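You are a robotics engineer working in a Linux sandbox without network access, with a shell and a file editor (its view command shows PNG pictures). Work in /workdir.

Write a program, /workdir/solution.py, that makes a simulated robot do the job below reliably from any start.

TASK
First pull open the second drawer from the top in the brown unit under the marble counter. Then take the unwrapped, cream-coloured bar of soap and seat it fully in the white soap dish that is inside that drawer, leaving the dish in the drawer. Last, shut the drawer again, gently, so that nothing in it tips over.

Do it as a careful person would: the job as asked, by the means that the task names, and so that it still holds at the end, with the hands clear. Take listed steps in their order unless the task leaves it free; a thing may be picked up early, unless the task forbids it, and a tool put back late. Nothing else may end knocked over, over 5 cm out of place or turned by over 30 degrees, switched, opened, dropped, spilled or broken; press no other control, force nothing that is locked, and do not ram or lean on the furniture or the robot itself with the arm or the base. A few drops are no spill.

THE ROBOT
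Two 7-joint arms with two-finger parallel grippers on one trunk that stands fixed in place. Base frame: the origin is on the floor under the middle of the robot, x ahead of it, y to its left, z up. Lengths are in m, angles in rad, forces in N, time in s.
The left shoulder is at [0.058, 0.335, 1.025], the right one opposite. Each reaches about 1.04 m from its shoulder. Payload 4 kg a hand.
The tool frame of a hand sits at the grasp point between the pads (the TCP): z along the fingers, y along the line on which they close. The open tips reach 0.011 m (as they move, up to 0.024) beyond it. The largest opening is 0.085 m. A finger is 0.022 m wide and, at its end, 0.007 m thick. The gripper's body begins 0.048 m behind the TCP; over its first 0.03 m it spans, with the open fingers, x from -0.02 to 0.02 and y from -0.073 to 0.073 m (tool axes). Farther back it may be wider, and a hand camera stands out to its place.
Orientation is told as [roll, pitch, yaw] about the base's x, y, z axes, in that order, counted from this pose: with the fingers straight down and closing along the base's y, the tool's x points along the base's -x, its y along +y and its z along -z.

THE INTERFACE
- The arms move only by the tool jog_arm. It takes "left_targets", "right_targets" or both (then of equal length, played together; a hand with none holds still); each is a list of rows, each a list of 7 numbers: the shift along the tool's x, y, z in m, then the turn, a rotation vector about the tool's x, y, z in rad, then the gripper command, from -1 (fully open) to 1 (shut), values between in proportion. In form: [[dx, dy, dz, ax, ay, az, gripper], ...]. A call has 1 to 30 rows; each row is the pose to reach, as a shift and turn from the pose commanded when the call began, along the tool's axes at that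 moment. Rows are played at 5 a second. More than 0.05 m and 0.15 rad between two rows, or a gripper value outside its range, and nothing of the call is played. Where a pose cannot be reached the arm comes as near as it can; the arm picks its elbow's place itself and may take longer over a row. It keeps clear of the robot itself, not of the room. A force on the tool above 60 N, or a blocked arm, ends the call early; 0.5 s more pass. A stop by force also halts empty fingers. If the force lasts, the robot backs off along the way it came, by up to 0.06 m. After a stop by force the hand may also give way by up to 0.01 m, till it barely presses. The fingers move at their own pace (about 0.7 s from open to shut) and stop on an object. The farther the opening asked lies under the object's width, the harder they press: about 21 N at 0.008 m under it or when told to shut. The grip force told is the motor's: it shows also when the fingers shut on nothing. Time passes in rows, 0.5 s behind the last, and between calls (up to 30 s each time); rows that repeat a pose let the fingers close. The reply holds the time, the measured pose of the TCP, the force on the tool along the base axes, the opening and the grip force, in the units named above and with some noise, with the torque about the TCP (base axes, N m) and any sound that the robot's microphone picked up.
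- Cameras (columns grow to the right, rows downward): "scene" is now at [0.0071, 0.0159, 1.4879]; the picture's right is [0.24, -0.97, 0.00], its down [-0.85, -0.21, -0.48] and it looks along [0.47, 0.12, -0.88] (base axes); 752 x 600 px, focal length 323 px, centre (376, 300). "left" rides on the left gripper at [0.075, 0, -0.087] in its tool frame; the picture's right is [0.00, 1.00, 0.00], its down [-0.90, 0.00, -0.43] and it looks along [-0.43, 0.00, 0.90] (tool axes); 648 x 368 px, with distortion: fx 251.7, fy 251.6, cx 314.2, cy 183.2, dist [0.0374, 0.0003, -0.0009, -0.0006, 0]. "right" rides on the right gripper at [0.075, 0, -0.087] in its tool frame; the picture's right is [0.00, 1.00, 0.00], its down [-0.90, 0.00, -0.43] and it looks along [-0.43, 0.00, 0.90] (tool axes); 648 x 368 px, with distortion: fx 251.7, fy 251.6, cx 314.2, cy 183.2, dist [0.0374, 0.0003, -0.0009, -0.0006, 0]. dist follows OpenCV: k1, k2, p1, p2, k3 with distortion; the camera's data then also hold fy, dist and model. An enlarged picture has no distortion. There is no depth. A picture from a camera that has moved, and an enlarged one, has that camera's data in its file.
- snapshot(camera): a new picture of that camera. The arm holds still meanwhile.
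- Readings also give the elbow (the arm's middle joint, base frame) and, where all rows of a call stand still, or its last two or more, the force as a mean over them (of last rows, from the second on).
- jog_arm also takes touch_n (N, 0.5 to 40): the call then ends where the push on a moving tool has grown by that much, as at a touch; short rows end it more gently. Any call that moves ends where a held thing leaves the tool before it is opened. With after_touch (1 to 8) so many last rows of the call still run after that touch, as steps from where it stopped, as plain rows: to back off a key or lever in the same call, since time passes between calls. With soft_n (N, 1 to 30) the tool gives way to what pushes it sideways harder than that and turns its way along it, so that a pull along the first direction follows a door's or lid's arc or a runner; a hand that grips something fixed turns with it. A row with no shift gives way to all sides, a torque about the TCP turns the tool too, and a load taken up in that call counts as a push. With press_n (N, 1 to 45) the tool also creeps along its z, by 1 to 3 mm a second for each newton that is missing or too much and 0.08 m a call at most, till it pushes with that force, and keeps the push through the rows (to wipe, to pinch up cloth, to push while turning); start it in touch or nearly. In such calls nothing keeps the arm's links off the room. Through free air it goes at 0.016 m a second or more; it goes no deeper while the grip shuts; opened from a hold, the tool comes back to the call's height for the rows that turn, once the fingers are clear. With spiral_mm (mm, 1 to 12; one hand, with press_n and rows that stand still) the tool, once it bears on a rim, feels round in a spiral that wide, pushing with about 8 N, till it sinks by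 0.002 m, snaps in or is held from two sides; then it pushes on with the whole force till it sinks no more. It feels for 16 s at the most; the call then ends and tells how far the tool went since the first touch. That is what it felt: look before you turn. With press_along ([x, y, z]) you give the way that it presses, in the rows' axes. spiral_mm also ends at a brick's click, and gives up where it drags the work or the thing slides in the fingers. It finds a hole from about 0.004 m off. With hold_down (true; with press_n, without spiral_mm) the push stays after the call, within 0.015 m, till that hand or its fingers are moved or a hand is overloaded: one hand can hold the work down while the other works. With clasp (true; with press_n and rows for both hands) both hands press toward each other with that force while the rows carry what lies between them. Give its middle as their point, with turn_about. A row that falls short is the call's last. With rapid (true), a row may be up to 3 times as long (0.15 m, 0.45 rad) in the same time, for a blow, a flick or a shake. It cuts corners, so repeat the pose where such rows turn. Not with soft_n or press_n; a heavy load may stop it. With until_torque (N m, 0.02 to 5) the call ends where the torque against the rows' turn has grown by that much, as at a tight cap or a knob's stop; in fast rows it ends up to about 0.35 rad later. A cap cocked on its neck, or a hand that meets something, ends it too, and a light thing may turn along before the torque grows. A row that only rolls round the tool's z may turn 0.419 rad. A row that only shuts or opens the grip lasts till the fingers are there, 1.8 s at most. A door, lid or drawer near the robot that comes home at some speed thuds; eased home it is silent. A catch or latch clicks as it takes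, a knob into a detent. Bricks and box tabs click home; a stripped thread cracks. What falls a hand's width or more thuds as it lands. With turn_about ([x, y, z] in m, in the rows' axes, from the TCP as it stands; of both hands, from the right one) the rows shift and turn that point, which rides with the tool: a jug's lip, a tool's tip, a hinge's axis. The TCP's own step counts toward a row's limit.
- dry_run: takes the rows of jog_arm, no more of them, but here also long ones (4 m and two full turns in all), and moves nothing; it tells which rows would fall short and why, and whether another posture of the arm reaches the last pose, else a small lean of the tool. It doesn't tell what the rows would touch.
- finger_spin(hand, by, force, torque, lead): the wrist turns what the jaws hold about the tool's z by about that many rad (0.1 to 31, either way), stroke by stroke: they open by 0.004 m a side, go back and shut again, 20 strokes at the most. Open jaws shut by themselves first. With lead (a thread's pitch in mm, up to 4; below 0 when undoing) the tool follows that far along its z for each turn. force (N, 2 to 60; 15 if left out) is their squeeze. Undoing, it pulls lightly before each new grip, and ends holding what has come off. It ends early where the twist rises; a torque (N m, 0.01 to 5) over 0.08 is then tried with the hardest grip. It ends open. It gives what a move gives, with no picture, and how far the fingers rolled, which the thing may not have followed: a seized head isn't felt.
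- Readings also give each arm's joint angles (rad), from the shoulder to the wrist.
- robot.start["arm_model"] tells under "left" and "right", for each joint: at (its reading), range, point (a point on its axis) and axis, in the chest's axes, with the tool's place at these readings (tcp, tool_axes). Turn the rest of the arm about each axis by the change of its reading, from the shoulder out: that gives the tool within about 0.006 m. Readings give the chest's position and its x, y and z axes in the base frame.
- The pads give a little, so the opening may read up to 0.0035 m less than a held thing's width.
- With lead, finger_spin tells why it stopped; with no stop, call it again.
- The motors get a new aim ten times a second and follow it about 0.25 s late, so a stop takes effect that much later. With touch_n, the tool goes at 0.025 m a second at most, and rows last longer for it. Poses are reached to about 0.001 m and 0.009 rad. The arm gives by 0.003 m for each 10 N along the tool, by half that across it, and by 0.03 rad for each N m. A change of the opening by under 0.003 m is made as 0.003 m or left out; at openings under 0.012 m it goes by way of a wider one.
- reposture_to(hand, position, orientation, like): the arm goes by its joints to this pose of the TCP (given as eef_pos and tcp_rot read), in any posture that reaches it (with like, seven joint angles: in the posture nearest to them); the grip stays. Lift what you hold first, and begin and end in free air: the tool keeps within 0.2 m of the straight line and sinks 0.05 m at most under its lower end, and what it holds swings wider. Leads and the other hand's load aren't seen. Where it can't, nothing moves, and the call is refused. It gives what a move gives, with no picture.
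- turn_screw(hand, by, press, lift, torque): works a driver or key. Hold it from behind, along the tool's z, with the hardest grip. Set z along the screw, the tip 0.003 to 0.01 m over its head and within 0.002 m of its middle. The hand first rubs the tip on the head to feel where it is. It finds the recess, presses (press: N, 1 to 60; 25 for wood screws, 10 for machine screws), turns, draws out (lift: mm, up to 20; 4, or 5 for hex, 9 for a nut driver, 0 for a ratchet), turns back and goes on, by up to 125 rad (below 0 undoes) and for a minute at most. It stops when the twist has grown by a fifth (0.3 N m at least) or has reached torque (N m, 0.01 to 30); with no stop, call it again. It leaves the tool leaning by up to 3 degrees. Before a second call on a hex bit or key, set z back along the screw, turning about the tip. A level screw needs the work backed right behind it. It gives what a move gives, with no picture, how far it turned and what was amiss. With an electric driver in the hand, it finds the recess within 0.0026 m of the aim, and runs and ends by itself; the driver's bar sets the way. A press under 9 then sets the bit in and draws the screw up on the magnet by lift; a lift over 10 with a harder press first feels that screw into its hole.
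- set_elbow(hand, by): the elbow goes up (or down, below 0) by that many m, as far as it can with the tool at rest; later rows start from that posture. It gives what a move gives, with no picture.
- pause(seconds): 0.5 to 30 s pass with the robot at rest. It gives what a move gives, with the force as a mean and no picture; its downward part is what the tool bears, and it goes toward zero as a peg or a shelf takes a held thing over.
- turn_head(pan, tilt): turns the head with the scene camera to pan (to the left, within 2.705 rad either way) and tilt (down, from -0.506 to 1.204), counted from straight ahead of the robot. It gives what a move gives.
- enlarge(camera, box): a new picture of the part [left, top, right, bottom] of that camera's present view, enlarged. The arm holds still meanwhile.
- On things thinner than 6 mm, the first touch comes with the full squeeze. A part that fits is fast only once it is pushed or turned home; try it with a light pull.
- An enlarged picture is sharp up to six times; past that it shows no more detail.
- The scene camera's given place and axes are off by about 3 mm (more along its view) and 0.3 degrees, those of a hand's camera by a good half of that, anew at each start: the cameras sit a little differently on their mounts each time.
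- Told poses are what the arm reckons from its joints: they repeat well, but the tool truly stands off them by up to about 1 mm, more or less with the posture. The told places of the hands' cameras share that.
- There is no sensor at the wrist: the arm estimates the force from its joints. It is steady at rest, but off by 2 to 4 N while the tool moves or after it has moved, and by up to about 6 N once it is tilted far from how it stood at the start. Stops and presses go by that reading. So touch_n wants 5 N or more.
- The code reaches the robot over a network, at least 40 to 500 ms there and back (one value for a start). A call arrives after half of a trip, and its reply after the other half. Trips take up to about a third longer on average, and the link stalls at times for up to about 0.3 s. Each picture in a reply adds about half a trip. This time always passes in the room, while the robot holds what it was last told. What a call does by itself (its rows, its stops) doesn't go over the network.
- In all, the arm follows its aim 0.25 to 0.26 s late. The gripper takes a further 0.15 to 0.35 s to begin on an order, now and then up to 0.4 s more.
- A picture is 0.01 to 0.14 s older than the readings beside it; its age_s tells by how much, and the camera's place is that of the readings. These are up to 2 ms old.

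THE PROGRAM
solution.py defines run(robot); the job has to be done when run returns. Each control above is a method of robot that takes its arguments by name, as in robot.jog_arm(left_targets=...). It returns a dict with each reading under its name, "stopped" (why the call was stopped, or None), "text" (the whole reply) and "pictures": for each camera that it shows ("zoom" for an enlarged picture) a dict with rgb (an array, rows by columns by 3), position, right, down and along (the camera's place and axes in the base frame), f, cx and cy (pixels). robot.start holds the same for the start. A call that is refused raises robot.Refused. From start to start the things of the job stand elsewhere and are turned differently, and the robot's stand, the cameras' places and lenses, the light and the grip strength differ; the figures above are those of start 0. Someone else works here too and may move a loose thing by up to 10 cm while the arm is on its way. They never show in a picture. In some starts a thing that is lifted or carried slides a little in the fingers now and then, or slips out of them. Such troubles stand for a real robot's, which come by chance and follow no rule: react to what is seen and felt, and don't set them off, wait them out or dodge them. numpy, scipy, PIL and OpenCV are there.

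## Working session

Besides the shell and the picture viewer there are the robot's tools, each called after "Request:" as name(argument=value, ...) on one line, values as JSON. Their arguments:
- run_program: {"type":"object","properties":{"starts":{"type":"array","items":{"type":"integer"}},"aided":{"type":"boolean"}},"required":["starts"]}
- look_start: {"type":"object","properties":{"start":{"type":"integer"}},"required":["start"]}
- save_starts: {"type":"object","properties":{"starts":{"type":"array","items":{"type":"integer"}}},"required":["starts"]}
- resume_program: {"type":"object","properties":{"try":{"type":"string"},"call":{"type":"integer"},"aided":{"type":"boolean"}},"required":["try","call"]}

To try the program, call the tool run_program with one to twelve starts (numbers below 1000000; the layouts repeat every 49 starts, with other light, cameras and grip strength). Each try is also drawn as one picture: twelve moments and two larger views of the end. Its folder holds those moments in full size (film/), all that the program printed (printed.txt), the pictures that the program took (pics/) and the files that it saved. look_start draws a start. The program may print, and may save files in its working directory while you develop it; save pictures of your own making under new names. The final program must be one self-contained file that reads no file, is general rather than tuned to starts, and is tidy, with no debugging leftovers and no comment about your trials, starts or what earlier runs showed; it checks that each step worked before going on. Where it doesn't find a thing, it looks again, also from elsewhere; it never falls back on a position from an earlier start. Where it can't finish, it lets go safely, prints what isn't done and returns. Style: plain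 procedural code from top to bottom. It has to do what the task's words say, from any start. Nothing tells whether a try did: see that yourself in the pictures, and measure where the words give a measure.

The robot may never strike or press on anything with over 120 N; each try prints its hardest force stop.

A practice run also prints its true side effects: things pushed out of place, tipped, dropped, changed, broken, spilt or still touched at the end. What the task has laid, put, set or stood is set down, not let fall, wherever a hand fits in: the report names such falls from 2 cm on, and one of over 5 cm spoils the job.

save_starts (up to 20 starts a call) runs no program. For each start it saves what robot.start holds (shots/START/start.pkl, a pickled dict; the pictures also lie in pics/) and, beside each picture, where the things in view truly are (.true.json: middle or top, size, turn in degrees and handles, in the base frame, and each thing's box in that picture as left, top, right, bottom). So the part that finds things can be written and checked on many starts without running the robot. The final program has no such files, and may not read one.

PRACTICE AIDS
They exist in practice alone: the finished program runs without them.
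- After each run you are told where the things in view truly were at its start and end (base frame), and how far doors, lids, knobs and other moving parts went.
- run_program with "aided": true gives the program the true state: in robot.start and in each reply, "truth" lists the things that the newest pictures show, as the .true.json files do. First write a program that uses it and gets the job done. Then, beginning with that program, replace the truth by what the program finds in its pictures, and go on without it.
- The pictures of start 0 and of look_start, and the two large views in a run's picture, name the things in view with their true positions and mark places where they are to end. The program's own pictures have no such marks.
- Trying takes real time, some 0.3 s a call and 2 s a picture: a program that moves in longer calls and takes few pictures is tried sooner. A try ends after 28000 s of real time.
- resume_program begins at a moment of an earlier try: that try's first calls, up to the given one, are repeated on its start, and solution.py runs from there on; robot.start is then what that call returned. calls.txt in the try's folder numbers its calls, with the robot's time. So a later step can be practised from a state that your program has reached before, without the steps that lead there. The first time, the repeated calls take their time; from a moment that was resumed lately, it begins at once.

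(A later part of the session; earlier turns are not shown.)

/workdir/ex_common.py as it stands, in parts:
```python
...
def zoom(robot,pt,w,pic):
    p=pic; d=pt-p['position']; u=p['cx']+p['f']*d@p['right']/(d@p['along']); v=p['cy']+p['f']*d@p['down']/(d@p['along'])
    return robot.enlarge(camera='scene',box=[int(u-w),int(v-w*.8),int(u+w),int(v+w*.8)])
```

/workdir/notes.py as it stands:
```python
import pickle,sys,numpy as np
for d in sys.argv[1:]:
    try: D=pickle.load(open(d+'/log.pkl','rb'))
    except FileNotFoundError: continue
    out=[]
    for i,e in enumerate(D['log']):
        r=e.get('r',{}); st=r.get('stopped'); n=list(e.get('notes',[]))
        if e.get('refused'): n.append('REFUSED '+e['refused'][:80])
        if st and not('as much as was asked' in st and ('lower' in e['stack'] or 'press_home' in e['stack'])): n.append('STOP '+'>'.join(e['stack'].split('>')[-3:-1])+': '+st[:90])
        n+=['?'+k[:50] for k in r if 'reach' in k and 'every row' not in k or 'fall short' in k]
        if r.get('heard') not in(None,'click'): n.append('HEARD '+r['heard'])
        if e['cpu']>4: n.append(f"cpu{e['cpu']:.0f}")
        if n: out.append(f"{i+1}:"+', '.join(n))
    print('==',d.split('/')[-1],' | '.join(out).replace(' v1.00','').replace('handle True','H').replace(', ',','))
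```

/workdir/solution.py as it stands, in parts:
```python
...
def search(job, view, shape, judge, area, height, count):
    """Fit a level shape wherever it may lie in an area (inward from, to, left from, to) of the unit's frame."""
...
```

View /workdir/pics/odd_032.jpg

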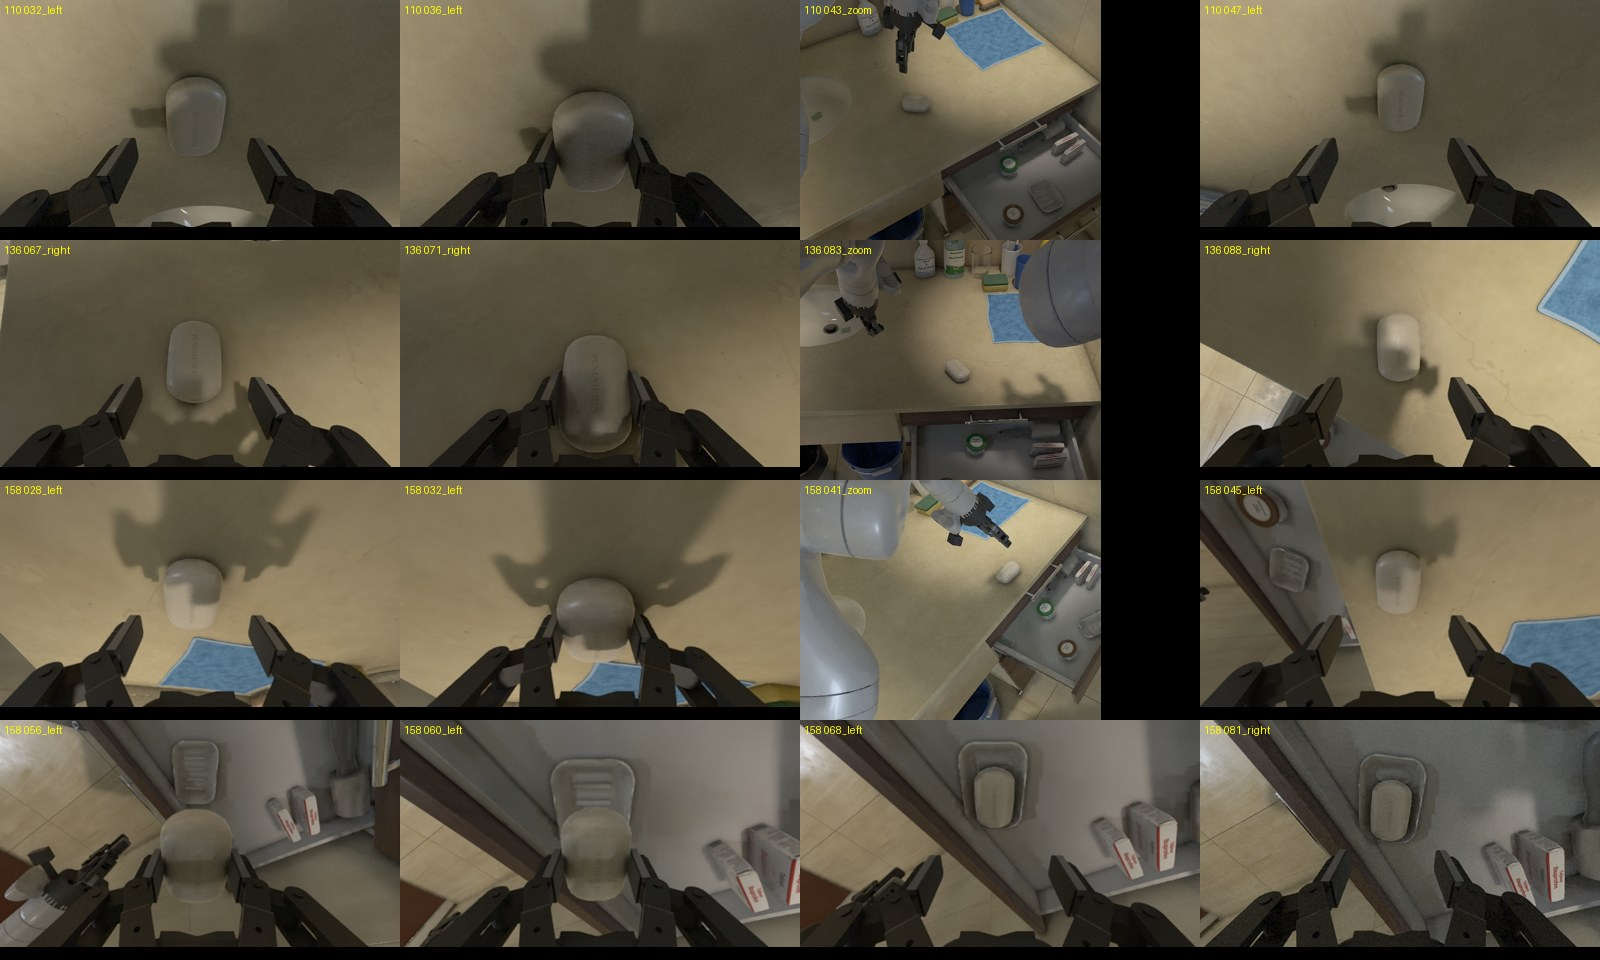

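Request:
run_program(starts=[147,148,151,153,156,161,166,171,176,181,187,191])

```text
start 147: the program ran to its end; ended at 109 s after 56 calls; force stops 0; side effects: none; picture: runs/033_start147/film.png
truly, at the start (base frame, m): second vanity drawer middle [0.87, 0.258, 0.538], slid to 0.0 (shut 0.0, open 0.575); bar of soap middle [0.643, 0.184, 0.763], turned -96.0 degrees
truly, at the end (base frame, m): second vanity drawer middle [0.87, 0.258, 0.538], slid to 0.0 (shut 0.0, open 0.575); bar of soap middle [0.769, 0.235, 0.555], turned -112.0 degrees; lid middle [0.655, 0.283, 0.578], turned -45.0 degrees; body butter jar middle [0.655, 0.283, 0.555], turned -45.0 degrees; soap dish middle [0.768, 0.233, 0.542], turned -112.0 degrees; top vanity drawer middle [0.87, 0.258, 0.653], slid to 0.0 (shut 0.0, open 0.575); medicine box middle [0.966, 0.099, 0.561], turned -40.0 degrees; lid middle [0.853, 0.326, 0.578], turned -45.0 degrees; clay mask jar middle [0.853, 0.326, 0.555], turned -45.0 degrees; third vanity drawer middle [0.87, 0.258, 0.423], slid to 0.0 (shut 0.0, open 0.575); medicine box middle [0.998, 0.131, 0.561], turned -48.0 degrees
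truly, parts that move: second vanity drawer slides from 0 (shut) to 575 (open) mm: 0 at the start, 0 to 340.8 on the way, 0 at the end; top vanity drawer slides from 0 (shut) to 575 (open) mm: 0 at the start, 0 to 0 on the way, 0 at the end; third vanity drawer slides from 0 (shut) to 575 (open) mm: 0 at the start, 0 to 0 on the way, 0 at the end; bottom vanity drawer slides from 0 (shut) to 575 (open) mm: 0 at the start, 0 to 0 on the way, 0 at the end

start 148: the program ran to its end; ended at 180 s after 90 calls; force stops 0; side effects: none; picture: runs/033_start148/film.png
truly, at the start (base frame, m): second vanity drawer middle [0.799, 0.329, 0.538], slid to 0.0 (shut 0.0, open 0.575); bar of soap middle [0.737, 0.13, 0.763], turned 105.0 degrees
truly, at the end (base frame, m): second vanity drawer middle [0.799, 0.329, 0.538], slid to 0.0 (shut 0.0, open 0.575); bar of soap middle [0.807, 0.089, 0.555], turned 68.0 degrees; soap dish middle [0.81, 0.09, 0.542], turned -112.0 degrees; lid middle [0.584, 0.354, 0.578], turned -45.0 degrees; top vanity drawer middle [0.799, 0.329, 0.653], slid to 0.0 (shut 0.0, open 0.575); medicine box middle [0.895, 0.17, 0.561], turned -40.0 degrees; lid middle [0.782, 0.396, 0.578], turned -45.0 degrees; clay mask jar middle [0.782, 0.396, 0.555], turned -45.0 degrees; third vanity drawer middle [0.799, 0.329, 0.423], slid to 0.0 (shut 0.0, open 0.575); medicine box middle [0.927, 0.202, 0.561], turned -48.0 degrees
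truly, parts that move: second vanity drawer slides from 0 (shut) to 575 (open) mm: 0 at the start, 0 to 340.7 on the way, 0 at the end; top vanity drawer slides from 0 (shut) to 575 (open) mm: 0 at the start, 0 to 0 on the way, 0 at the end; third vanity drawer slides from 0 (shut) to 575 (open) mm: 0 at the start, 0 to 0 on the way, 0 at the end; bottom vanity drawer slides from 0 (shut) to 575 (open) mm: 0 at the start, 0 to 0 on the way, 0 at the end

start 151: the program ran to its end; ended at 222 s after 110 calls; force stops 0; side effects: none; picture: runs/033_start151/film.png
truly, at the start (base frame, m): second vanity drawer middle [0.948, -0.183, 0.538], slid to 0.0 (shut 0.0, open 0.575); bar of soap middle [0.71, 0.073, 0.763], turned 36.0 degrees
truly, at the end (base frame, m): second vanity drawer middle [0.948, -0.183, 0.538], slid to 0.0 (shut 0.0, open 0.575); bar of soap middle [0.872, -0.216, 0.555], turned -99.0 degrees; lid middle [0.813, -0.013, 0.578], turned -90.0 degrees; body butter jar middle [0.813, -0.013, 0.555], turned -90.0 degrees; soap dish middle [0.875, -0.215, 0.542], turned 81.0 degrees; top vanity drawer middle [0.948, -0.183, 0.653], slid to 0.0 (shut 0.0, open 0.575); medicine box middle [0.903, -0.363, 0.561], turned -85.0 degrees; lid middle [0.983, -0.123, 0.578], turned -90.0 degrees; third vanity drawer middle [0.948, -0.183, 0.423], slid to 0.0 (shut 0.0, open 0.575); clay mask jar middle [0.983, -0.123, 0.555], turned -90.0 degrees; medicine box middle [0.948, -0.363, 0.561], turned -93.0 degrees
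truly, parts that move: second vanity drawer slides from 0 (shut) to 575 (open) mm: 0 at the start, 0 to 343 on the way, 0 at the end; top vanity drawer slides from 0 (shut) to 575 (open) mm: 0 at the start, 0 to 0 on the way, 0 at the end; third vanity drawer slides from 0 (shut) to 575 (open) mm: 0 at the start, 0 to 0 on the way, 0 at the end; bottom vanity drawer slides from 0 (shut) to 575 (open) mm: 0 at the start, 0 to 0 on the way, 0 at the end

start 153: the program ran to its end; ended at 190 s after 89 calls; force stops 0; side effects: none; picture: runs/033_start153/film.png
truly, at the start (base frame, m): second vanity drawer middle [0.729, 0.4, 0.538], slid to 0.0 (shut 0.0, open 0.575); bar of soap middle [0.608, 0.174, 0.763], turned -125.0 degrees; top vanity drawer middle [0.729, 0.4, 0.653], slid to 0.0 (shut 0.0, open 0.575)
truly, at the end (base frame, m): second vanity drawer middle [0.729, 0.4, 0.538], slid to 0.0 (shut 0.0, open 0.575); bar of soap middle [0.751, 0.157, 0.555], turned 141.0 degrees; lid middle [0.513, 0.424, 0.578], turned -45.0 degrees; soap dish middle [0.752, 0.158, 0.542], turned -38.0 degrees; top vanity drawer middle [0.729, 0.4, 0.653], slid to 0.0 (shut 0.0, open 0.575); medicine box middle [0.824, 0.241, 0.561], turned -40.0 degrees; lid middle [0.711, 0.467, 0.578], turned -45.0 degrees; medicine box middle [0.856, 0.273, 0.561], turned -48.0 degrees; third vanity drawer middle [0.729, 0.4, 0.423], slid to 0.0 (shut 0.0, open 0.575); clay mask jar middle [0.711, 0.467, 0.555], turned -45.0 degrees
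truly, parts that move: second vanity drawer slides from 0 (shut) to 575 (open) mm: 0 at the start, 0 to 338.9 on the way, 0 at the end; top vanity drawer slides from 0 (shut) to 575 (open) mm: 0 at the start, 0 to 0 on the way, 0 at the end; third vanity drawer slides from 0 (shut) to 575 (open) mm: 0 at the start, 0 to 0 on the way, 0 at the end; bottom vanity drawer slides from 0 (shut) to 575 (open) mm: 0 at the start, 0 to 0 on the way, 0 at the end

start 156: the program ran to its end; ended at 161 s after 71 calls; force stops 0; side effects: none; picture: runs/033_start156/film.png
truly, at the start (base frame, m): second vanity drawer middle [0.941, 0.47, 0.538], slid to 0.0 (shut 0.0, open 0.575); bar of soap middle [0.756, 0.5, 0.763], turned -36.0 degrees
truly, at the end (base frame, m): second vanity drawer middle [0.941, 0.47, 0.538], slid to 0.0 (shut 0.0, open 0.575); bar of soap middle [0.836, 0.428, 0.555], turned -29.0 degrees; soap dish middle [0.833, 0.429, 0.542], turned -30.0 degrees; lid middle [0.725, 0.495, 0.578], turned -45.0 degrees; body butter jar middle [0.725, 0.495, 0.555], turned -45.0 degrees; medicine box middle [1.036, 0.312, 0.561], turned -40.0 degrees; top vanity drawer middle [0.941, 0.47, 0.653], slid to 0.0 (shut 0.0, open 0.575); lid middle [0.923, 0.538, 0.578], turned -45.0 degrees; medicine box middle [1.068, 0.343, 0.561], turned -48.0 degrees; third vanity drawer middle [0.941, 0.47, 0.423], slid to 0.0 (shut 0.0, open 0.575); clay mask jar middle [0.923, 0.538, 0.555], turned -45.0 degrees
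truly, parts that move: second vanity drawer slides from 0 (shut) to 575 (open) mm: 0 at the start, 0 to 344.9 on the way, 0 at the end; top vanity drawer slides from 0 (shut) to 575 (open) mm: 0 at the start, 0 to 0 on the way, 0 at the end; third vanity drawer slides from 0 (shut) to 575 (open) mm: 0 at the start, 0 to 0 on the way, 0 at the end; bottom vanity drawer slides from 0 (shut) to 575 (open) mm: 0 at the start, 0 to 0 on the way, 0 at the end

start 161: the program ran to its end; ended at 242 s after 128 calls; force stops 0; side effects: none; picture: runs/033_start161/film.png
truly, at the start (base frame, m): second vanity drawer middle [0.948, -0.183, 0.538], slid to 0.0 (shut 0.0, open 0.575); bar of soap middle [0.766, 0.181, 0.763], turned -25.0 degrees
truly, at the end (base frame, m): second vanity drawer middle [0.948, -0.183, 0.538], slid to 0.0 (shut 0.0, open 0.575); bar of soap middle [0.872, -0.208, 0.555], turned -68.0 degrees; lid middle [0.813, -0.013, 0.578], turned -90.0 degrees; soap dish middle [0.869, -0.206, 0.542], turned -69.0 degrees; top vanity drawer middle [0.948, -0.183, 0.653], slid to 0.0 (shut 0.0, open 0.575); medicine box middle [0.903, -0.363, 0.561], turned -85.0 degrees; lid middle [0.983, -0.123, 0.578], turned -90.0 degrees; medicine box middle [0.948, -0.363, 0.561], turned -93.0 degrees; third vanity drawer middle [0.948, -0.183, 0.423], slid to 0.0 (shut 0.0, open 0.575); clay mask jar middle [0.983, -0.123, 0.555], turned -90.0 degrees
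truly, parts that move: second vanity drawer slides from 0 (shut) to 575 (open) mm: 0 at the start, 0 to 346 on the way, 0 at the end; top vanity drawer slides from 0 (shut) to 575 (open) mm: 0 at the start, 0 to 0 on the way, 0 at the end; third vanity drawer slides from 0 (shut) to 575 (open) mm: 0 at the start, 0 to 0 on the way, 0 at the end; bottom vanity drawer slides from 0 (shut) to 575 (open) mm: 0 at the start, 0 to 0 on the way, 0 at the end

start 166: the program ran to its end; ended at 132 s after 59 calls; force stops 0; side effects: none; picture: runs/033_start166/film.png
truly, at the start (base frame, m): second vanity drawer middle [0.941, 0.329, 0.538], slid to 0.0 (shut 0.0, open 0.575); bar of soap middle [0.794, 0.178, 0.763], turned -179.0 degrees
truly, at the end (base frame, m): second vanity drawer middle [0.941, 0.329, 0.538], slid to 0.0 (shut 0.0, open 0.575); bar of soap middle [0.933, 0.126, 0.555], turned 113.0 degrees; soap dish middle [0.934, 0.127, 0.542], turned 113.0 degrees; lid middle [0.725, 0.354, 0.578], turned -45.0 degrees; top vanity drawer middle [0.941, 0.329, 0.653], slid to 0.0 (shut 0.0, open 0.575); medicine box middle [1.037, 0.17, 0.561], turned -40.0 degrees; lid middle [0.923, 0.396, 0.578], turned -45.0 degrees; third vanity drawer middle [0.941, 0.329, 0.423], slid to 0.0 (shut 0.0, open 0.575); clay mask jar middle [0.923, 0.396, 0.555], turned -45.0 degrees; medicine box middle [1.068, 0.202, 0.561], turned -48.0 degrees
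truly, parts that move: second vanity drawer slides from 0 (shut) to 575 (open) mm: 0 at the start, 0 to 338.9 on the way, 0 at the end; top vanity drawer slides from 0 (shut) to 575 (open) mm: 0 at the start, 0 to 0 on the way, 0 at the end; third vanity drawer slides from 0 (shut) to 575 (open) mm: 0 at the start, 0 to 0 on the way, 0 at the end; bottom vanity drawer slides from 0 (shut) to 575 (open) mm: 0 at the start, 0 to 0 on the way, 0 at the end; socket switch turns from -7 (shut) to 7 (open) degrees: -7 at the start, -7 to -7 on the way, -7 at the end

start 171: the program ran to its end; ended at 197 s after 99 calls; force stops 0; side effects: none; picture: runs/033_start171/film.png
truly, at the start (base frame, m): second vanity drawer middle [0.998, -0.233, 0.538], slid to 0.0 (shut 0.0, open 0.575); bar of soap middle [0.817, -0.176, 0.763], turned 179.0 degrees
truly, at the end (base frame, m): second vanity drawer middle [0.998, -0.233, 0.538], slid to 0.0 (shut 0.0, open 0.575); bar of soap middle [0.912, -0.222, 0.555], turned -154.0 degrees; lid middle [0.863, -0.063, 0.578], turned -90.0 degrees; soap dish middle [0.91, -0.221, 0.542], turned 26.0 degrees; body butter jar middle [0.863, -0.063, 0.555], turned -90.0 degrees; top vanity drawer middle [0.998, -0.233, 0.653], slid to 0.0 (shut 0.0, open 0.575); medicine box middle [0.953, -0.413, 0.561], turned -85.0 degrees; blue cloth middle [1.109, -0.384, 0.749], its own corners [[0.962, -0.529, 0.749], [1.243, -0.532, 0.749], [1.251, -0.249, 0.749], [0.969, -0.245, 0.749]], 100% lying open; medicine box middle [0.998, -0.413, 0.561], turned -93.0 degrees; lid middle [1.033, -0.173, 0.578], turned -90.0 degrees; clay mask jar middle [1.033, -0.173, 0.555], turned -90.0 degrees; third vanity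 drawer middle [0.998, -0.233, 0.423], slid to 0.0 (shut 0.0, open 0.575)
truly, parts that move: second vanity drawer slides from 0 (shut) to 575 (open) mm: 0 at the start, 0 to 343.8 on the way, 0 at the end; top vanity drawer slides from 0 (shut) to 575 (open) mm: 0 at the start, 0 to 0 on the way, 0 at the end; third vanity drawer slides from 0 (shut) to 575 (open) mm: 0 at the start, 0 to 0 on the way, 0 at the end; bottom vanity drawer slides from 0 (shut) to 575 (open) mm: 0 at the start, 0 to 0 on the way, 0 at the end; socket switch turns from -7 (shut) to 7 (open) degrees: -7 at the start, -7 to -7 on the way, -7 at the end

start 176: the program ran to its end; ended at 238 s after 126 calls; force stops 0; side effects: none; picture: runs/033_start176/film.png
truly, at the start (base frame, m): second vanity drawer middle [0.976, 0.293, 0.538], slid to 0.0 (shut 0.0, open 0.575); bar of soap middle [0.735, 0.18, 0.763], turned 88.0 degrees
truly, at the end (base frame, m): second vanity drawer middle [0.976, 0.293, 0.538], slid to 0.0 (shut 0.0, open 0.575); bar of soap middle [0.889, 0.256, 0.555], turned -109.0 degrees; soap dish middle [0.887, 0.252, 0.542], turned 72.0 degrees; lid middle [0.761, 0.318, 0.578], turned -45.0 degrees; body butter jar middle [0.761, 0.318, 0.555], turned -45.0 degrees; medicine box middle [1.072, 0.134, 0.561], turned -40.0 degrees; top vanity drawer middle [0.976, 0.293, 0.653], slid to 0.0 (shut 0.0, open 0.575); medicine box middle [1.104, 0.166, 0.561], turned -48.0 degrees; lid middle [0.959, 0.361, 0.578], turned -45.0 degrees; third vanity drawer middle [0.976, 0.293, 0.423], slid to 0.0 (shut 0.0, open 0.575); clay mask jar middle [0.959, 0.361, 0.555], turned -45.0 degrees
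truly, parts that move: second vanity drawer slides from 0 (shut) to 575 (open) mm: 0 at the start, 0 to 343 on the way, 0 at the end; top vanity drawer slides from 0 (shut) to 575 (open) mm: 0 at the start, 0 to 0 on the way, 0 at the end; third vanity drawer slides from 0 (shut) to 575 (open) mm: 0 at the start, 0 to 0 on the way, 0 at the end; bottom vanity drawer slides from 0 (shut) to 575 (open) mm: 0 at the start, 0 to 0 on the way, 0 at the end

start 181: the program ran to its end; ended at 106 s after 56 calls; force stops 0; side effects: none; picture: runs/033_start181/film.png
truly, at the start (base frame, m): second vanity drawer middle [0.941, 0.258, 0.538], slid to 0.0 (shut 0.0, open 0.575); bar of soap middle [0.633, 0.259, 0.763], turned 96.0 degrees
truly, at the end (base frame, m): second vanity drawer middle [0.941, 0.258, 0.538], slid to 0.0 (shut 0.0, open 0.575); bar of soap middle [0.858, 0.213, 0.555], turned 36.0 degrees; lid middle [0.725, 0.283, 0.578], turned -45.0 degrees; soap dish middle [0.862, 0.21, 0.542], turned -143.0 degrees; body butter jar middle [0.725, 0.283, 0.555], turned -45.0 degrees; top vanity drawer middle [0.941, 0.258, 0.653], slid to 0.0 (shut 0.0, open 0.575); medicine box middle [1.037, 0.099, 0.561], turned -40.0 degrees; lid middle [0.923, 0.326, 0.578], turned -45.0 degrees; clay mask jar middle [0.923, 0.326, 0.555], turned -45.0 degrees; medicine box middle [1.068, 0.131, 0.561], turned -48.0 degrees; third vanity drawer middle [0.941, 0.258, 0.423], slid to 0.0 (shut 0.0, open 0.575)
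truly, parts that move: second vanity drawer slides from 0 (shut) to 575 (open) mm: 0 at the start, 0 to 342.9 on the way, 0 at the end; top vanity drawer slides from 0 (shut) to 575 (open) mm: 0 at the start, 0 to 0 on the way, 0 at the end; third vanity drawer slides from 0 (shut) to 575 (open) mm: 0 at the start, 0 to 0 on the way, 0 at the end; bottom vanity drawer slides from 0 (shut) to 575 (open) mm: 0 at the start, 0 to 0 on the way, 0 at the end

start 187: the program ran to its end; ended at 245 s after 131 calls; force stops 0; side effects: none; picture: runs/033_start187/film.png
truly, at the start (base frame, m): second vanity drawer middle [0.948, -0.183, 0.538], slid to 0.0 (shut 0.0, open 0.575); bar of soap middle [0.902, 0.127, 0.763], turned -30.0 degrees
truly, at the end (base frame, m): second vanity drawer middle [0.948, -0.183, 0.538], slid to 0.0 (shut 0.0, open 0.575); bar of soap middle [0.849, -0.148, 0.555], turned -54.0 degrees; soap dish middle [0.849, -0.149, 0.542], turned -53.0 degrees; lid middle [0.813, -0.013, 0.578], turned -90.0 degrees; blue cloth middle [1.059, -0.334, 0.749], its own corners [[0.912, -0.479, 0.749], [1.193, -0.481, 0.749], [1.201, -0.198, 0.749], [0.92, -0.195, 0.749]], 100% lying open; top vanity drawer middle [0.948, -0.183, 0.653], slid to 0.0 (shut 0.0, open 0.575); medicine box middle [0.903, -0.363, 0.561], turned -85.0 degrees; medicine box middle [0.948, -0.363, 0.561], turned -93.0 degrees; lid middle [0.983, -0.123, 0.578], turned -90.0 degrees; clay mask jar middle [0.983, -0.123, 0.555], turned -90.0 degrees; third vanity drawer middle [0.948, -0.183, 0.423], slid to 0.0 (shut 0.0, open 0.575); lint roller middle [1.033, -0.313, 0.556], turned -88.0 degrees
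truly, parts that move: second vanity drawer slides from 0 (shut) to 575 (open) mm: 0 at the start, 0 to 344.5 on the way, 0 at the end; top vanity drawer slides from 0 (shut) to 575 (open) mm: 0 at the start, 0 to 0 on the way, 0 at the end; third vanity drawer slides from 0 (shut) to 575 (open) mm: 0 at the start, 0 to 0 on the way, 0 at the end; bottom vanity drawer slides from 0 (shut) to 575 (open) mm: 0 at the start, 0 to 0 on the way, 0 at the end

start 191: the program ran to its end; ended at 138 s after 57 calls; force stops 0; side effects: none; picture: runs/033_start191/film.png
truly, at the start (base frame, m): second vanity drawer middle [0.87, 0.258, 0.538], slid to 0.0 (shut 0.0, open 0.575); bar of soap middle [0.534, 0.322, 0.763], turned 159.0 degrees
truly, at the end (base frame, m): second vanity drawer middle [0.87, 0.258, 0.538], slid to 0.0 (shut 0.0, open 0.575); bar of soap middle [0.833, 0.086, 0.555], turned 178.0 degrees; soap dish top [0.831, 0.087, 0.54], turned -1.0 degrees; soap dish middle [0.831, 0.087, 0.542], turned -1.0 degrees; lid middle [0.655, 0.283, 0.578], turned -45.0 degrees; body butter jar middle [0.655, 0.283, 0.555], turned -45.0 degrees; top vanity drawer middle [0.87, 0.258, 0.653], slid to 0.0 (shut 0.0, open 0.575); medicine box middle [0.966, 0.099, 0.561], turned -40.0 degrees; lid middle [0.853, 0.326, 0.578], turned -45.0 degrees; clay mask jar middle [0.853, 0.326, 0.555], turned -45.0 degrees; third vanity drawer middle [0.87, 0.258, 0.423], slid to 0.0 (shut 0.0, open 0.575); medicine box middle [0.998, 0.131, 0.561], turned -48.0 degrees
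truly, parts that move: second vanity drawer slides from 0 (shut) to 575 (open) mm: 0 at the start, 0 to 345.1 on the way, 0 at the end; top vanity drawer slides from 0 (shut) to 575 (open) mm: 0 at the start, 0 to 0 on the way, 0 at the end; third vanity drawer slides from 0 (shut) to 575 (open) mm: 0 at the start, 0 to 0 on the way, 0 at the end; bottom vanity drawer slides from 0 (shut) to 575 (open) mm: 0 at the start, 0 to 0 on the way, 0 at the end
```

```bash
cd /workdir && cmp solution.py final_032.py && cat runs/033_*/printed.txt | wc -c && python3 - <<'E'
import glob,re,os
from PIL import Image,ImageDraw
L=dict(jog_arm='j',reposture_to='R',dry_run='d',snapshot='S',enlarge='E',turn_head='H')
tiles=[]
for d in sorted(glob.glob('runs/033_*'),key=lambda d:int(d.split('start')[1])):
    seq=''.join(L.get(l.split()[3],'?') for l in open(d+'/calls.txt'))
    print(d[9:].ljust(9),seq)
    hand=[f for f in sorted(glob.glob(d+'/pics/*.png')) if re.search(r'_(left|right)\.png',f) and '/000_' not in f]
    S=[m.start() for m in re.finditer('S',seq)]
    k=max(i for i,p in enumerate(S) if seq[p-4:p]=='jjjj')
    im=Image.open(hand[k]).convert('RGB').crop((154,20,474,280))
    ImageDraw.Draw(im).text((4,4),d[9:]+' '+os.path.basename(hand[k]),fill=(255,255,0)); tiles.append(im)
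M=Image.new('RGB',(320*4,260*3))
for i,t in enumerate(tiles): M.paste(t,(320*(i%4),260*(i//4)))
M.save('pics/seated_033.jpg',quality=88)
E
```

```text
0
start147  jRRdSjjjjjjjjjjjEERdSjSjjSjjjSjjSjjjjjjSRRdSjjjjjjjjjjjj
start148  jRRdSjjjjjjjjjjjRjRRdSjjjjjjjjERREERRRRjRdSjSjjSjjjSjjSjjjjjjSjRRdSjjjjjjjjjjRdSjjjjjjjjjj
start151  jRRdSjjjjjjjjjRdSjjjjjjjjjRjRdSjjjjjjjjEREERRRERjRdSjSjjSjjjSjjSjjjjjjjSjRdSjjjjjjjjjjRdSjjjjjjjjRdSjjjjjjjjjj
start153  jRRdSjjjjjjjjjjRdSjjjjjjjjjEREERRERjRdSjSjjSjjjSjjSjjjjjjjSRjRRRdSjjjjjjjjjjRdSjjjjjjjjjj
start156  RjRRRdSjjjjjjjjjjjEEjRRRdSjSjEERdSjSjjSjjjSjjSjjjjjjjSjRRdSjjjjjjjjjjjj
start161  RjRdSjjjjjjjjjRRjRRdSjjjjjjjjjRjRdSjjjjjjjjEERERRERjRdSjSjjSjjjjjEERdSjSjjSjjjSjjSjjjjjjSjRdSjjjjjjjjjjRRdSjjjjjjjjRdSjjjjjjjjjj
start166  jRRdSjjjjjjjjjjjEERRRdSjSjjSjjjSjjSjjjjjjjSRRdSjjjjjjjjjjjj
start171  jRRdSjjjjjjjjjRdSjjjjjjjjjRjRdSjjjjjjjjEERERRRdSjSjjSjjjSjjSjjjjjjjSRRjRRdSjjjjjjjjjjRRdSjjjjjjjjjj
start176  jRdSjjjjjjjjjjjEERdSjSjEERjRRdSjEERdSjEERdSjEERRdSjEERdSjEERRdSjSjjSjjjjjjjjjEEERRERRRdSjSjjSjjjSjjSjjjjjjjSRjRRdSjjjjjjjjjjjj
start181  jRRdSjjjjjjjjjjjEERdSjSjjSjjjSjjSjjjjjjSRRdSjjjjjjjjjjjj
start187  jRRdSjjjjjjjjjRRdSjjjjjjjjjRjRdSjjjjjjjjEERERERjRdSjSjjSjjjjjjjjEERRdSjSjjSjjjSjjSjjjjjjjSRRjRRdSjjjjjjjjjjRdSjjjjjjjjRdSjjjjjjjjjj
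start191  jRRdSjjjjjjjjjjjEERdSjSjjSjjjSjjSjjjjjjjSRRdSjjjjjjjjjjjj
```

View /workdir/pics/seated_033.jpg

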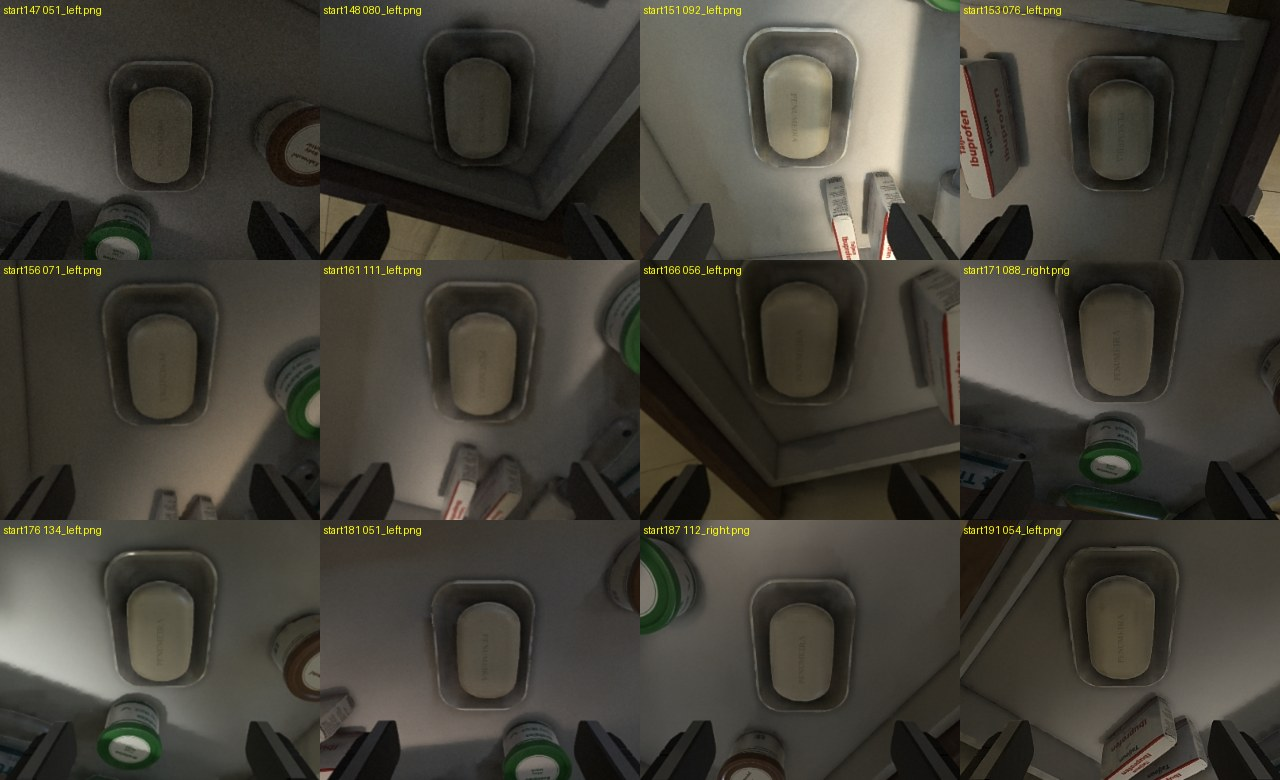

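```bash
cd /workdir && python3 - <<'E'
import glob,re,os
from PIL import Image,ImageDraw
d='runs/033_start176'
fs=[f for f in sorted(glob.glob(d+'/pics/*.png')) if re.search(r'_(left|right)\.png',f) and '/000_' not in f][1:11]
fs+= [f for f in sorted(glob.glob(d+'/pics/*zoom.png'))][1:4:2]
M=Image.new('RGB',(400*4,230*3))
for i,f in enumerate(fs):
    im=Image.open(f).convert('RGB'); im.thumbnail((400,230))
    ImageDraw.Draw(im).text((4,4),os.path.basename(f),fill=(255,0,0)); M.paste(im,(400*(i%4),230*(i//4)))
M.save('pics/odd_176.jpg',quality=90)
E
cat runs/033_start176/pics/026_*.json 2>/dev/null | head -c 900; ls runs/033_start176/pics/*.png | xargs -n1 basename | tr '\n' ' '; ls *.py
```

```text
{"position": [0.7218, 0.1017, 0.9475], "right": [-0.998, 0.0629, 0.0009], "down": [0.0571, 0.9009, 0.4304], "along": [0.0262, 0.4296, -0.9026], "f": 251.7, "cx": 314.2, "cy": 183.2, "fy": 251.6, "dist": [0.0374, 0.0003, -0.0009, -0.0006, 0], "model": "radial", "age_s": 0.128}000_left.png 000_right.png 000_scene.png 005_right.png 021_zoom.png 022_zoom.png 026_left.png 028_left.png 031_zoom.png 032_zoom.png 040_right.png 043_zoom.png 044_zoom.png 047_right.png 050_zoom.png 051_zoom.png 055_right.png 057_zoom.png 058_zoom.png 063_right.png 065_zoom.png 066_zoom.png 070_right.png 073_zoom.png 074_zoom.png 079_left.png 081_left.png 085_left.png 098_zoom.png 099_zoom.png 100_zoom.png 104_zoom.png 111_left.png 113_left.png 117_left.png 121_left.png 125_left.png 134_left.png 141_right.png data.py
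ex1.py
ex2.py
ex3.py
ex_common.py
final.py
final_028.py
final_032.py
kin.py
lib.py
mkfault.py
mont.py
notes.py
showlog.py
solution.py
t_cal.py
t_cover.py
t_cover2.py
t_cover3.py
t_dish.py
t_dish2.py
t_dish3.py
t_dish4.py
t_dish5.py
t_dish6.py
t_dish7.py
t_edge.py
t_fp.py
t_front.py
t_front2.py
t_handle.py
t_handle2.py
t_head.py
t_hover.py
t_like.py
t_like2.py
t_like3.py
t_like4.py
t_like5.py
t_like6.py
t_like7.py
t_like8.py
t_like9.py
t_load.py
t_load2.py
t_look.py
t_moved.py
t_moves.py
t_plan.py
t_rel.py
t_seat.py
t_show.py
t_skew.py
t_soap.py
t_unit.py
tools_list.py
util.py
```

View /workdir/pics/odd_176.jpg

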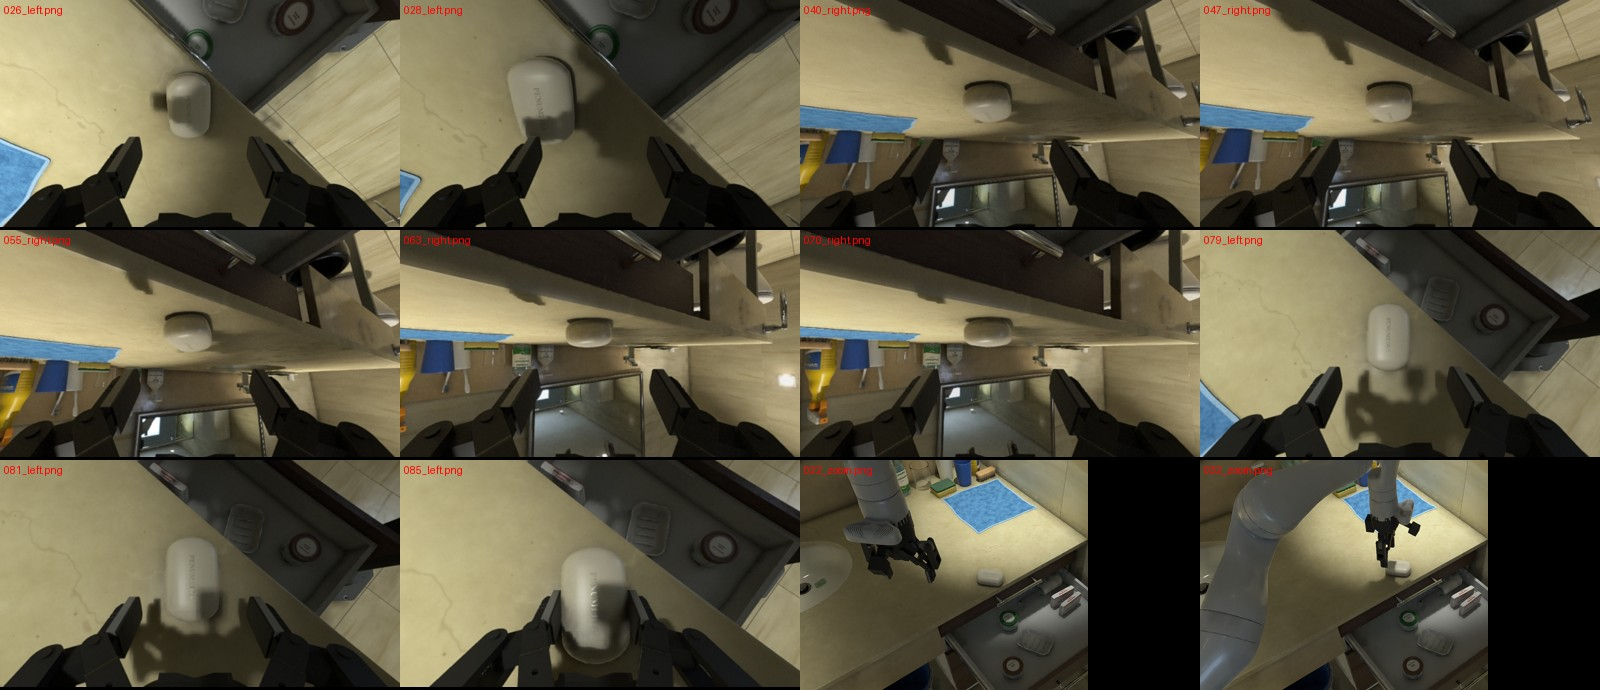

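```bash
cd /workdir && cat t_moved.py; echo ------; cat t_cover3.py; echo ------; cat t_skew.py; nproc; ls shots | wc -l; for r in 018 019 020 021 022 023 024 025 026 027 029 030 031; do python3 notes.py runs/${r}_* 2>/dev/null; done | grep -oE "tilt-?(35|50|62)( relay)? \| [0-9]+:soap [a-z]+[^|]*\|( [0-9]+:soap [a-z]+)?" | sed -E 's/[0-9]+:soap //g; s/s0[^|]*/ok /; s/ relay//' | sort | uniq -c
```

```text
import pickle,glob,numpy as np
from data import thing
for run in sorted(glob.glob('runs/01[4-9]_*')+glob.glob('runs/02*_*')):
    try: D=pickle.load(open(run+'/log.pkl','rb'))
    except Exception: continue
    for name in('bar of soap','soap dish'):
        prev=None
        for i,e in enumerate(D['log']):
            if 'r' not in e or not e['r'].get('pictures'): continue
            if name=='bar of soap' and 'convey' in ' '.join(x['stack'] for x in D['log'][:i]): break
            if name=='soap dish' and (e['tag'] not in('find_dish','find_soap','take_hold','put_in_dish') or 'lower' in ' '.join(x['stack'] for x in D['log'][:i] if 'put_in' in x['stack'])): continue
            t=thing(e['r'].get('truth') or [],name)
            if t is None: continue
            if prev is not None and np.linalg.norm((t[0]-prev[0])[:2])>0.015: print(run[5:].replace('_start',':'),name[-4:],prev[0][:2].round(2),'d',((t[0]-prev[0])[:2]*100).round(),'yaw',round(np.degrees(t[1]-prev[1])),end=' | ')
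            prev=t
------
import sys; sys.argv=['',0,0]
from t_cover2 import *
import re
for l in open('/tmp/c1.txt').readlines()+open('/tmp/c2.txt').readlines():
    if 'NONE' not in l: continue
    a,b,c=map(int,l.split()[:3]); sp=np.array(re.findall(r'soap \[(.*?)\]',l)[0].split(),float)
    job=S[a][0]; dish=put(job,rel(S[b][0],S[b][1],S[b][0].opening),job.opening); soap=put(job,rel(S[c][0],S[c][2]))
    soap.pos=V.from_unit(job,[*sp,0.763]); seat=V.seat_in(dish)
    o=[]
    for hand in V.HANDS:
        sh=job.arms[hand].points[1]
        def st(ch): return max(np.linalg.norm(p-0.309*r[:,2]-sh) for p,r,_ in ch)
        d=min((st(V.put_chain(job,seat.pos,seat.yaw+f,np.radians(t))),t) for f in(0,np.pi) for t in(0,-10,10,-20,20,-25,25))
        s=min((st(V.pick_chain(job,soap.pos,soap.yaw+f,np.radians(t),(soap.pos,np.eye(3)))[:3]),t) for f in(0,np.pi) for t in(0,-20,20,-35,35,-50,50))
        ok=[t for t in (0,-10,10,-20,20,-25,25,-30,30,-35,35) if V.plan(job,hand,[NS(chain=V.put_chain(job,seat.pos,seat.yaw+f,np.radians(t)),cost=0) for f in(0,np.pi)],10)]
        o.append(f'{hand[0]}: dish {d[0]:.2f} {sorted(set(np.abs(ok).tolist()))} soap {s[0]:.2f}@{s[1]}')
    print(a,b,c,V.to_unit(job,np.zeros(3))[:2].round(2),'dish',V.to_unit(job,dish.pos)[:2].round(2),round(np.degrees(V.half_turn_wrap(dish.yaw-job.heading))),'soap',sp,round(np.degrees(V.half_turn_wrap(soap.yaw-job.heading))),' | '.join(o))
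print()
for s in range(36):
    job,dish,soap=S[s]; print(s,V.to_unit(job,np.zeros(3))[:2].round(2),round(np.degrees(job.heading)),'dish',V.to_unit(job,dish.pos)[:2].round(2),round(np.degrees(V.half_turn_wrap(dish.yaw-job.heading))),'soap',V.to_unit(job,soap.pos)[:2].round(2),round(np.degrees(V.half_turn_wrap(soap.yaw-job.heading))))
------
import sys; sys.argv=['x','0']
from t_cover2 import *
from multiprocessing import Pool
new={36:(.941,.187,.689,.335,42),37:(.87,.258,.653,.171,-44),38:(.948,-.183,.858,.075,-112),39:(.941,.187,.559,.248,2),40:(.948,-.183,.902,.127,-30),41:(1.011,.187,.72,.377,46),42:(.941,.187,.675,.388,119),43:(.998,-.233,.834,.086,108),44:(.87,.258,.534,.322,159),45:(.799,.47,.679,.447,5),46:(.87,.328,.779,.284,-22),47:(1.048,-.183,.907,.047,76)}
import json
first={s:[t for t in json.load(open(f'shots/{s}/pics/000_scene.true.json'))['things']] for s in range(36)}
L={}
for s in range(36):
    sp=thing(first[s],'bar of soap'); L[s]=(S[s][0],S[s][1],NS(pos=sp[0],yaw=sp[1]) if sp else S[s][2])
mid=lambda j:V.from_unit(j,[0.302,0,0])[:2]
for s,(x,y,a,b,c) in new.items():
    k=min(range(36),key=lambda k:np.linalg.norm(mid(S[k][0])-[x,y])); job=NS(**vars(S[k][0])); sh=np.r_[np.array([x,y])-mid(job),0]; job.origin=job.origin+sh
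    L[s]=(job,NS(pos=S[k][1].pos+sh,yaw=S[k][1].yaw),NS(pos=np.array([a,b,.763]),yaw=np.radians(c)))
def need(a):
    s,n=a; job,dish,sp=L[s]; r=np.random.default_rng(1000*s+n); soap=NS(pos=sp.pos.copy(),yaw=sp.yaw)
    if n:
        d=r.uniform(0,2*np.pi); soap.pos[:2]+=r.uniform(.04,.1)*np.array([np.cos(d),np.sin(d)]); soap.yaw+=r.uniform(-.3,.3)
    if V.to_unit(job,soap.pos)[0]<.03: return s,n,0,soap
    for sk in(0,12,-12,24,-24,35,-35,50,-50,70,-70):
        t=NS(pos=soap.pos,yaw=soap.yaw+np.radians(sk))
        if V.plan_carry(job,t,t,V.ANY_LEAN): return s,n,sk,soap
    return s,n,999,soap
if __name__=='__main__':
    far=[s for s in L if L[s][2].pos[0]>.76 or abs(L[s][2].pos[1])>.5]; print(far)
    with Pool(2) as P: R=P.map(need,[(s,n) for s in far for n in range(21)])
    for s in far: print(s,L[s][2].pos[:2].round(2),round(np.degrees(V.half_turn_wrap(L[s][2].yaw))),'as is',[r[2] for r in R if r[0]==s and r[1]==0],'moved',sorted((r[2] for r in R if r[0]==s and r[1] and r[2]),key=abs))
    pickle.dump(R,open('/tmp/skew.pkl','wb'))
2
36
      1 tilt-35 | none (in view) |
      1 tilt-35 | ok |
     11 tilt-35 | ok | s
      1 tilt50 | none (in view) |
      3 tilt50 | ok | s
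      4 tilt62 | ok | s
```

```bash
cd /workdir && cat t_cover2.py; echo -----; cat data.py | head -40; ls runs/032_start48/pics/000_*; python3 notes.py runs/031_start87 | grep -o "54:r tilt50.*61:r"
```

```text
from t_cover import *
import os
if not os.path.exists('/tmp/setups.pkl'): pickle.dump([setup(s) for s in range(36)],open('/tmp/setups.pkl','wb'))
S=pickle.load(open('/tmp/setups.pkl','rb'))
def rel(job,t,o=0): return V.to_unit(job,t.pos)+[o,0,0], t.yaw-job.heading
def put(job,r,o=0): return NS(pos=V.from_unit(job,r[0]-[o,0,0]),yaw=r[1]+job.heading)
def solve(job,soap,seat):
    out=[]
    for k in range(3):
        P=V.plan_soap(job,soap,seat)
        if not P: return out+['NONE']
        p=P[0]; out.append(f'{p.hand[0]}{np.degrees(p.tilt):.0f}')
        if p.target.pos[2]<.7: return out
        soap=NS(pos=p.target.pos+np.r_[rng.normal(0,.002,2),0],yaw=p.target.yaw+rng.normal(0,.02))
    return out+['LOOP']
rng=np.random.default_rng(int(sys.argv[1]))
if __name__=='__main__':
  for n in range(int(sys.argv[2])):
    a,b,c=rng.integers(0,36,3)
    if n==0: a=b=c=27
    job=S[a][0]; dish=put(job,rel(S[b][0],S[b][1],S[b][0].opening),job.opening); soap=put(job,rel(S[c][0],S[c][2]))
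    if n and rng.random()<.4: soap.pos[:2]+=rng.uniform(-.07,.07,2); soap.yaw+=rng.uniform(-.5,.5)
    if V.to_unit(job,soap.pos)[0]<0.03: continue
    t=time.process_time(); r=solve(job,soap,V.seat_in(dish))
    print(a,b,c,'robot',V.to_unit(job,np.zeros(3))[:2].round(2),round(np.degrees(job.heading)),'soap',V.to_unit(job,soap.pos)[:2].round(2),r,f'{time.process_time()-t:.1f}s',flush=True)
-----
import pickle,glob,numpy as np,cv2
def items(tag,pat='runs/00[89]_*'):
    for d in sorted(glob.glob(pat)):
        try: D=pickle.load(open(d+'/log.pkl','rb'))
        except FileNotFoundError: continue
        for i,e in enumerate(D['log']):
            if e.get('tag')==tag and e.get('name') in('snapshot','enlarge') and 'r' in e:
                pic=list(e['r']['pictures'].values())[0]
                yield dict(run=d,i=i+1,e=e,pic=pic,truth=e['r'].get('truth',[]),start=D['start'],name=d.split('start')[1]+':'+str(i+1))
def thing(tr,name):
    t=[t for t in tr if name==t['name']]
    if not t: return None
    t=t[-1]; return np.array(t.get('centre',t.get('top'))),np.radians(t.get('yaw',0)),t.get('tilt',0)
def bright(a):
    a=a/255.; return ((a/max(np.percentile(a,99.5),.1)).clip(0,1)**0.7*255).astype('uint8')
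def sheet(ims,cols,w,out,labels=None):
    ims=[cv2.resize(i,(w,int(i.shape[0]*w/i.shape[1])),interpolation=cv2.INTER_AREA) for i in ims]
    h=max(i.shape[0] for i in ims); W=np.zeros((h*((len(ims)+cols-1)//cols),w*cols,3),'uint8')
    for k,i in enumerate(ims):
        i=i.copy()
        if labels: cv2.putText(i,labels[k],(4,14),0,0.45,(255,0,255),1)
        W[k//cols*h:k//cols*h+i.shape[0],k%cols*w:k%cols*w+w]=i
    cv2.imwrite(out,W[...,::-1],[cv2.IMWRITE_JPEG_QUALITY,90])
def starts(rng=range(36)):
    import json
    for s in rng:
        d=pickle.load(open(f'shots/{s}/start.pkl','rb')); T=json.load(open(f'shots/{s}/pics/000_scene.true.json'))['things']
        t=[t for t in T if t['name'].startswith('second')][0]
        yield s,d,T,np.array(t['handles'][0]),np.arctan2(-t['axis'][1],-t['axis'][0])
runs/032_start48/pics/000_left.json
runs/032_start48/pics/000_left.png
runs/032_start48/pics/000_right.json
runs/032_start48/pics/000_right.png
runs/032_start48/pics/000_scene.json
runs/032_start48/pics/000_scene.png
54:r tilt50 relay | 55:soap none (in view) | 57:dish s0.67 v0.80 e[2,-7] 0d | 58:soap s0.80 e[5,-3] -0d L0.46 | 61:r
```

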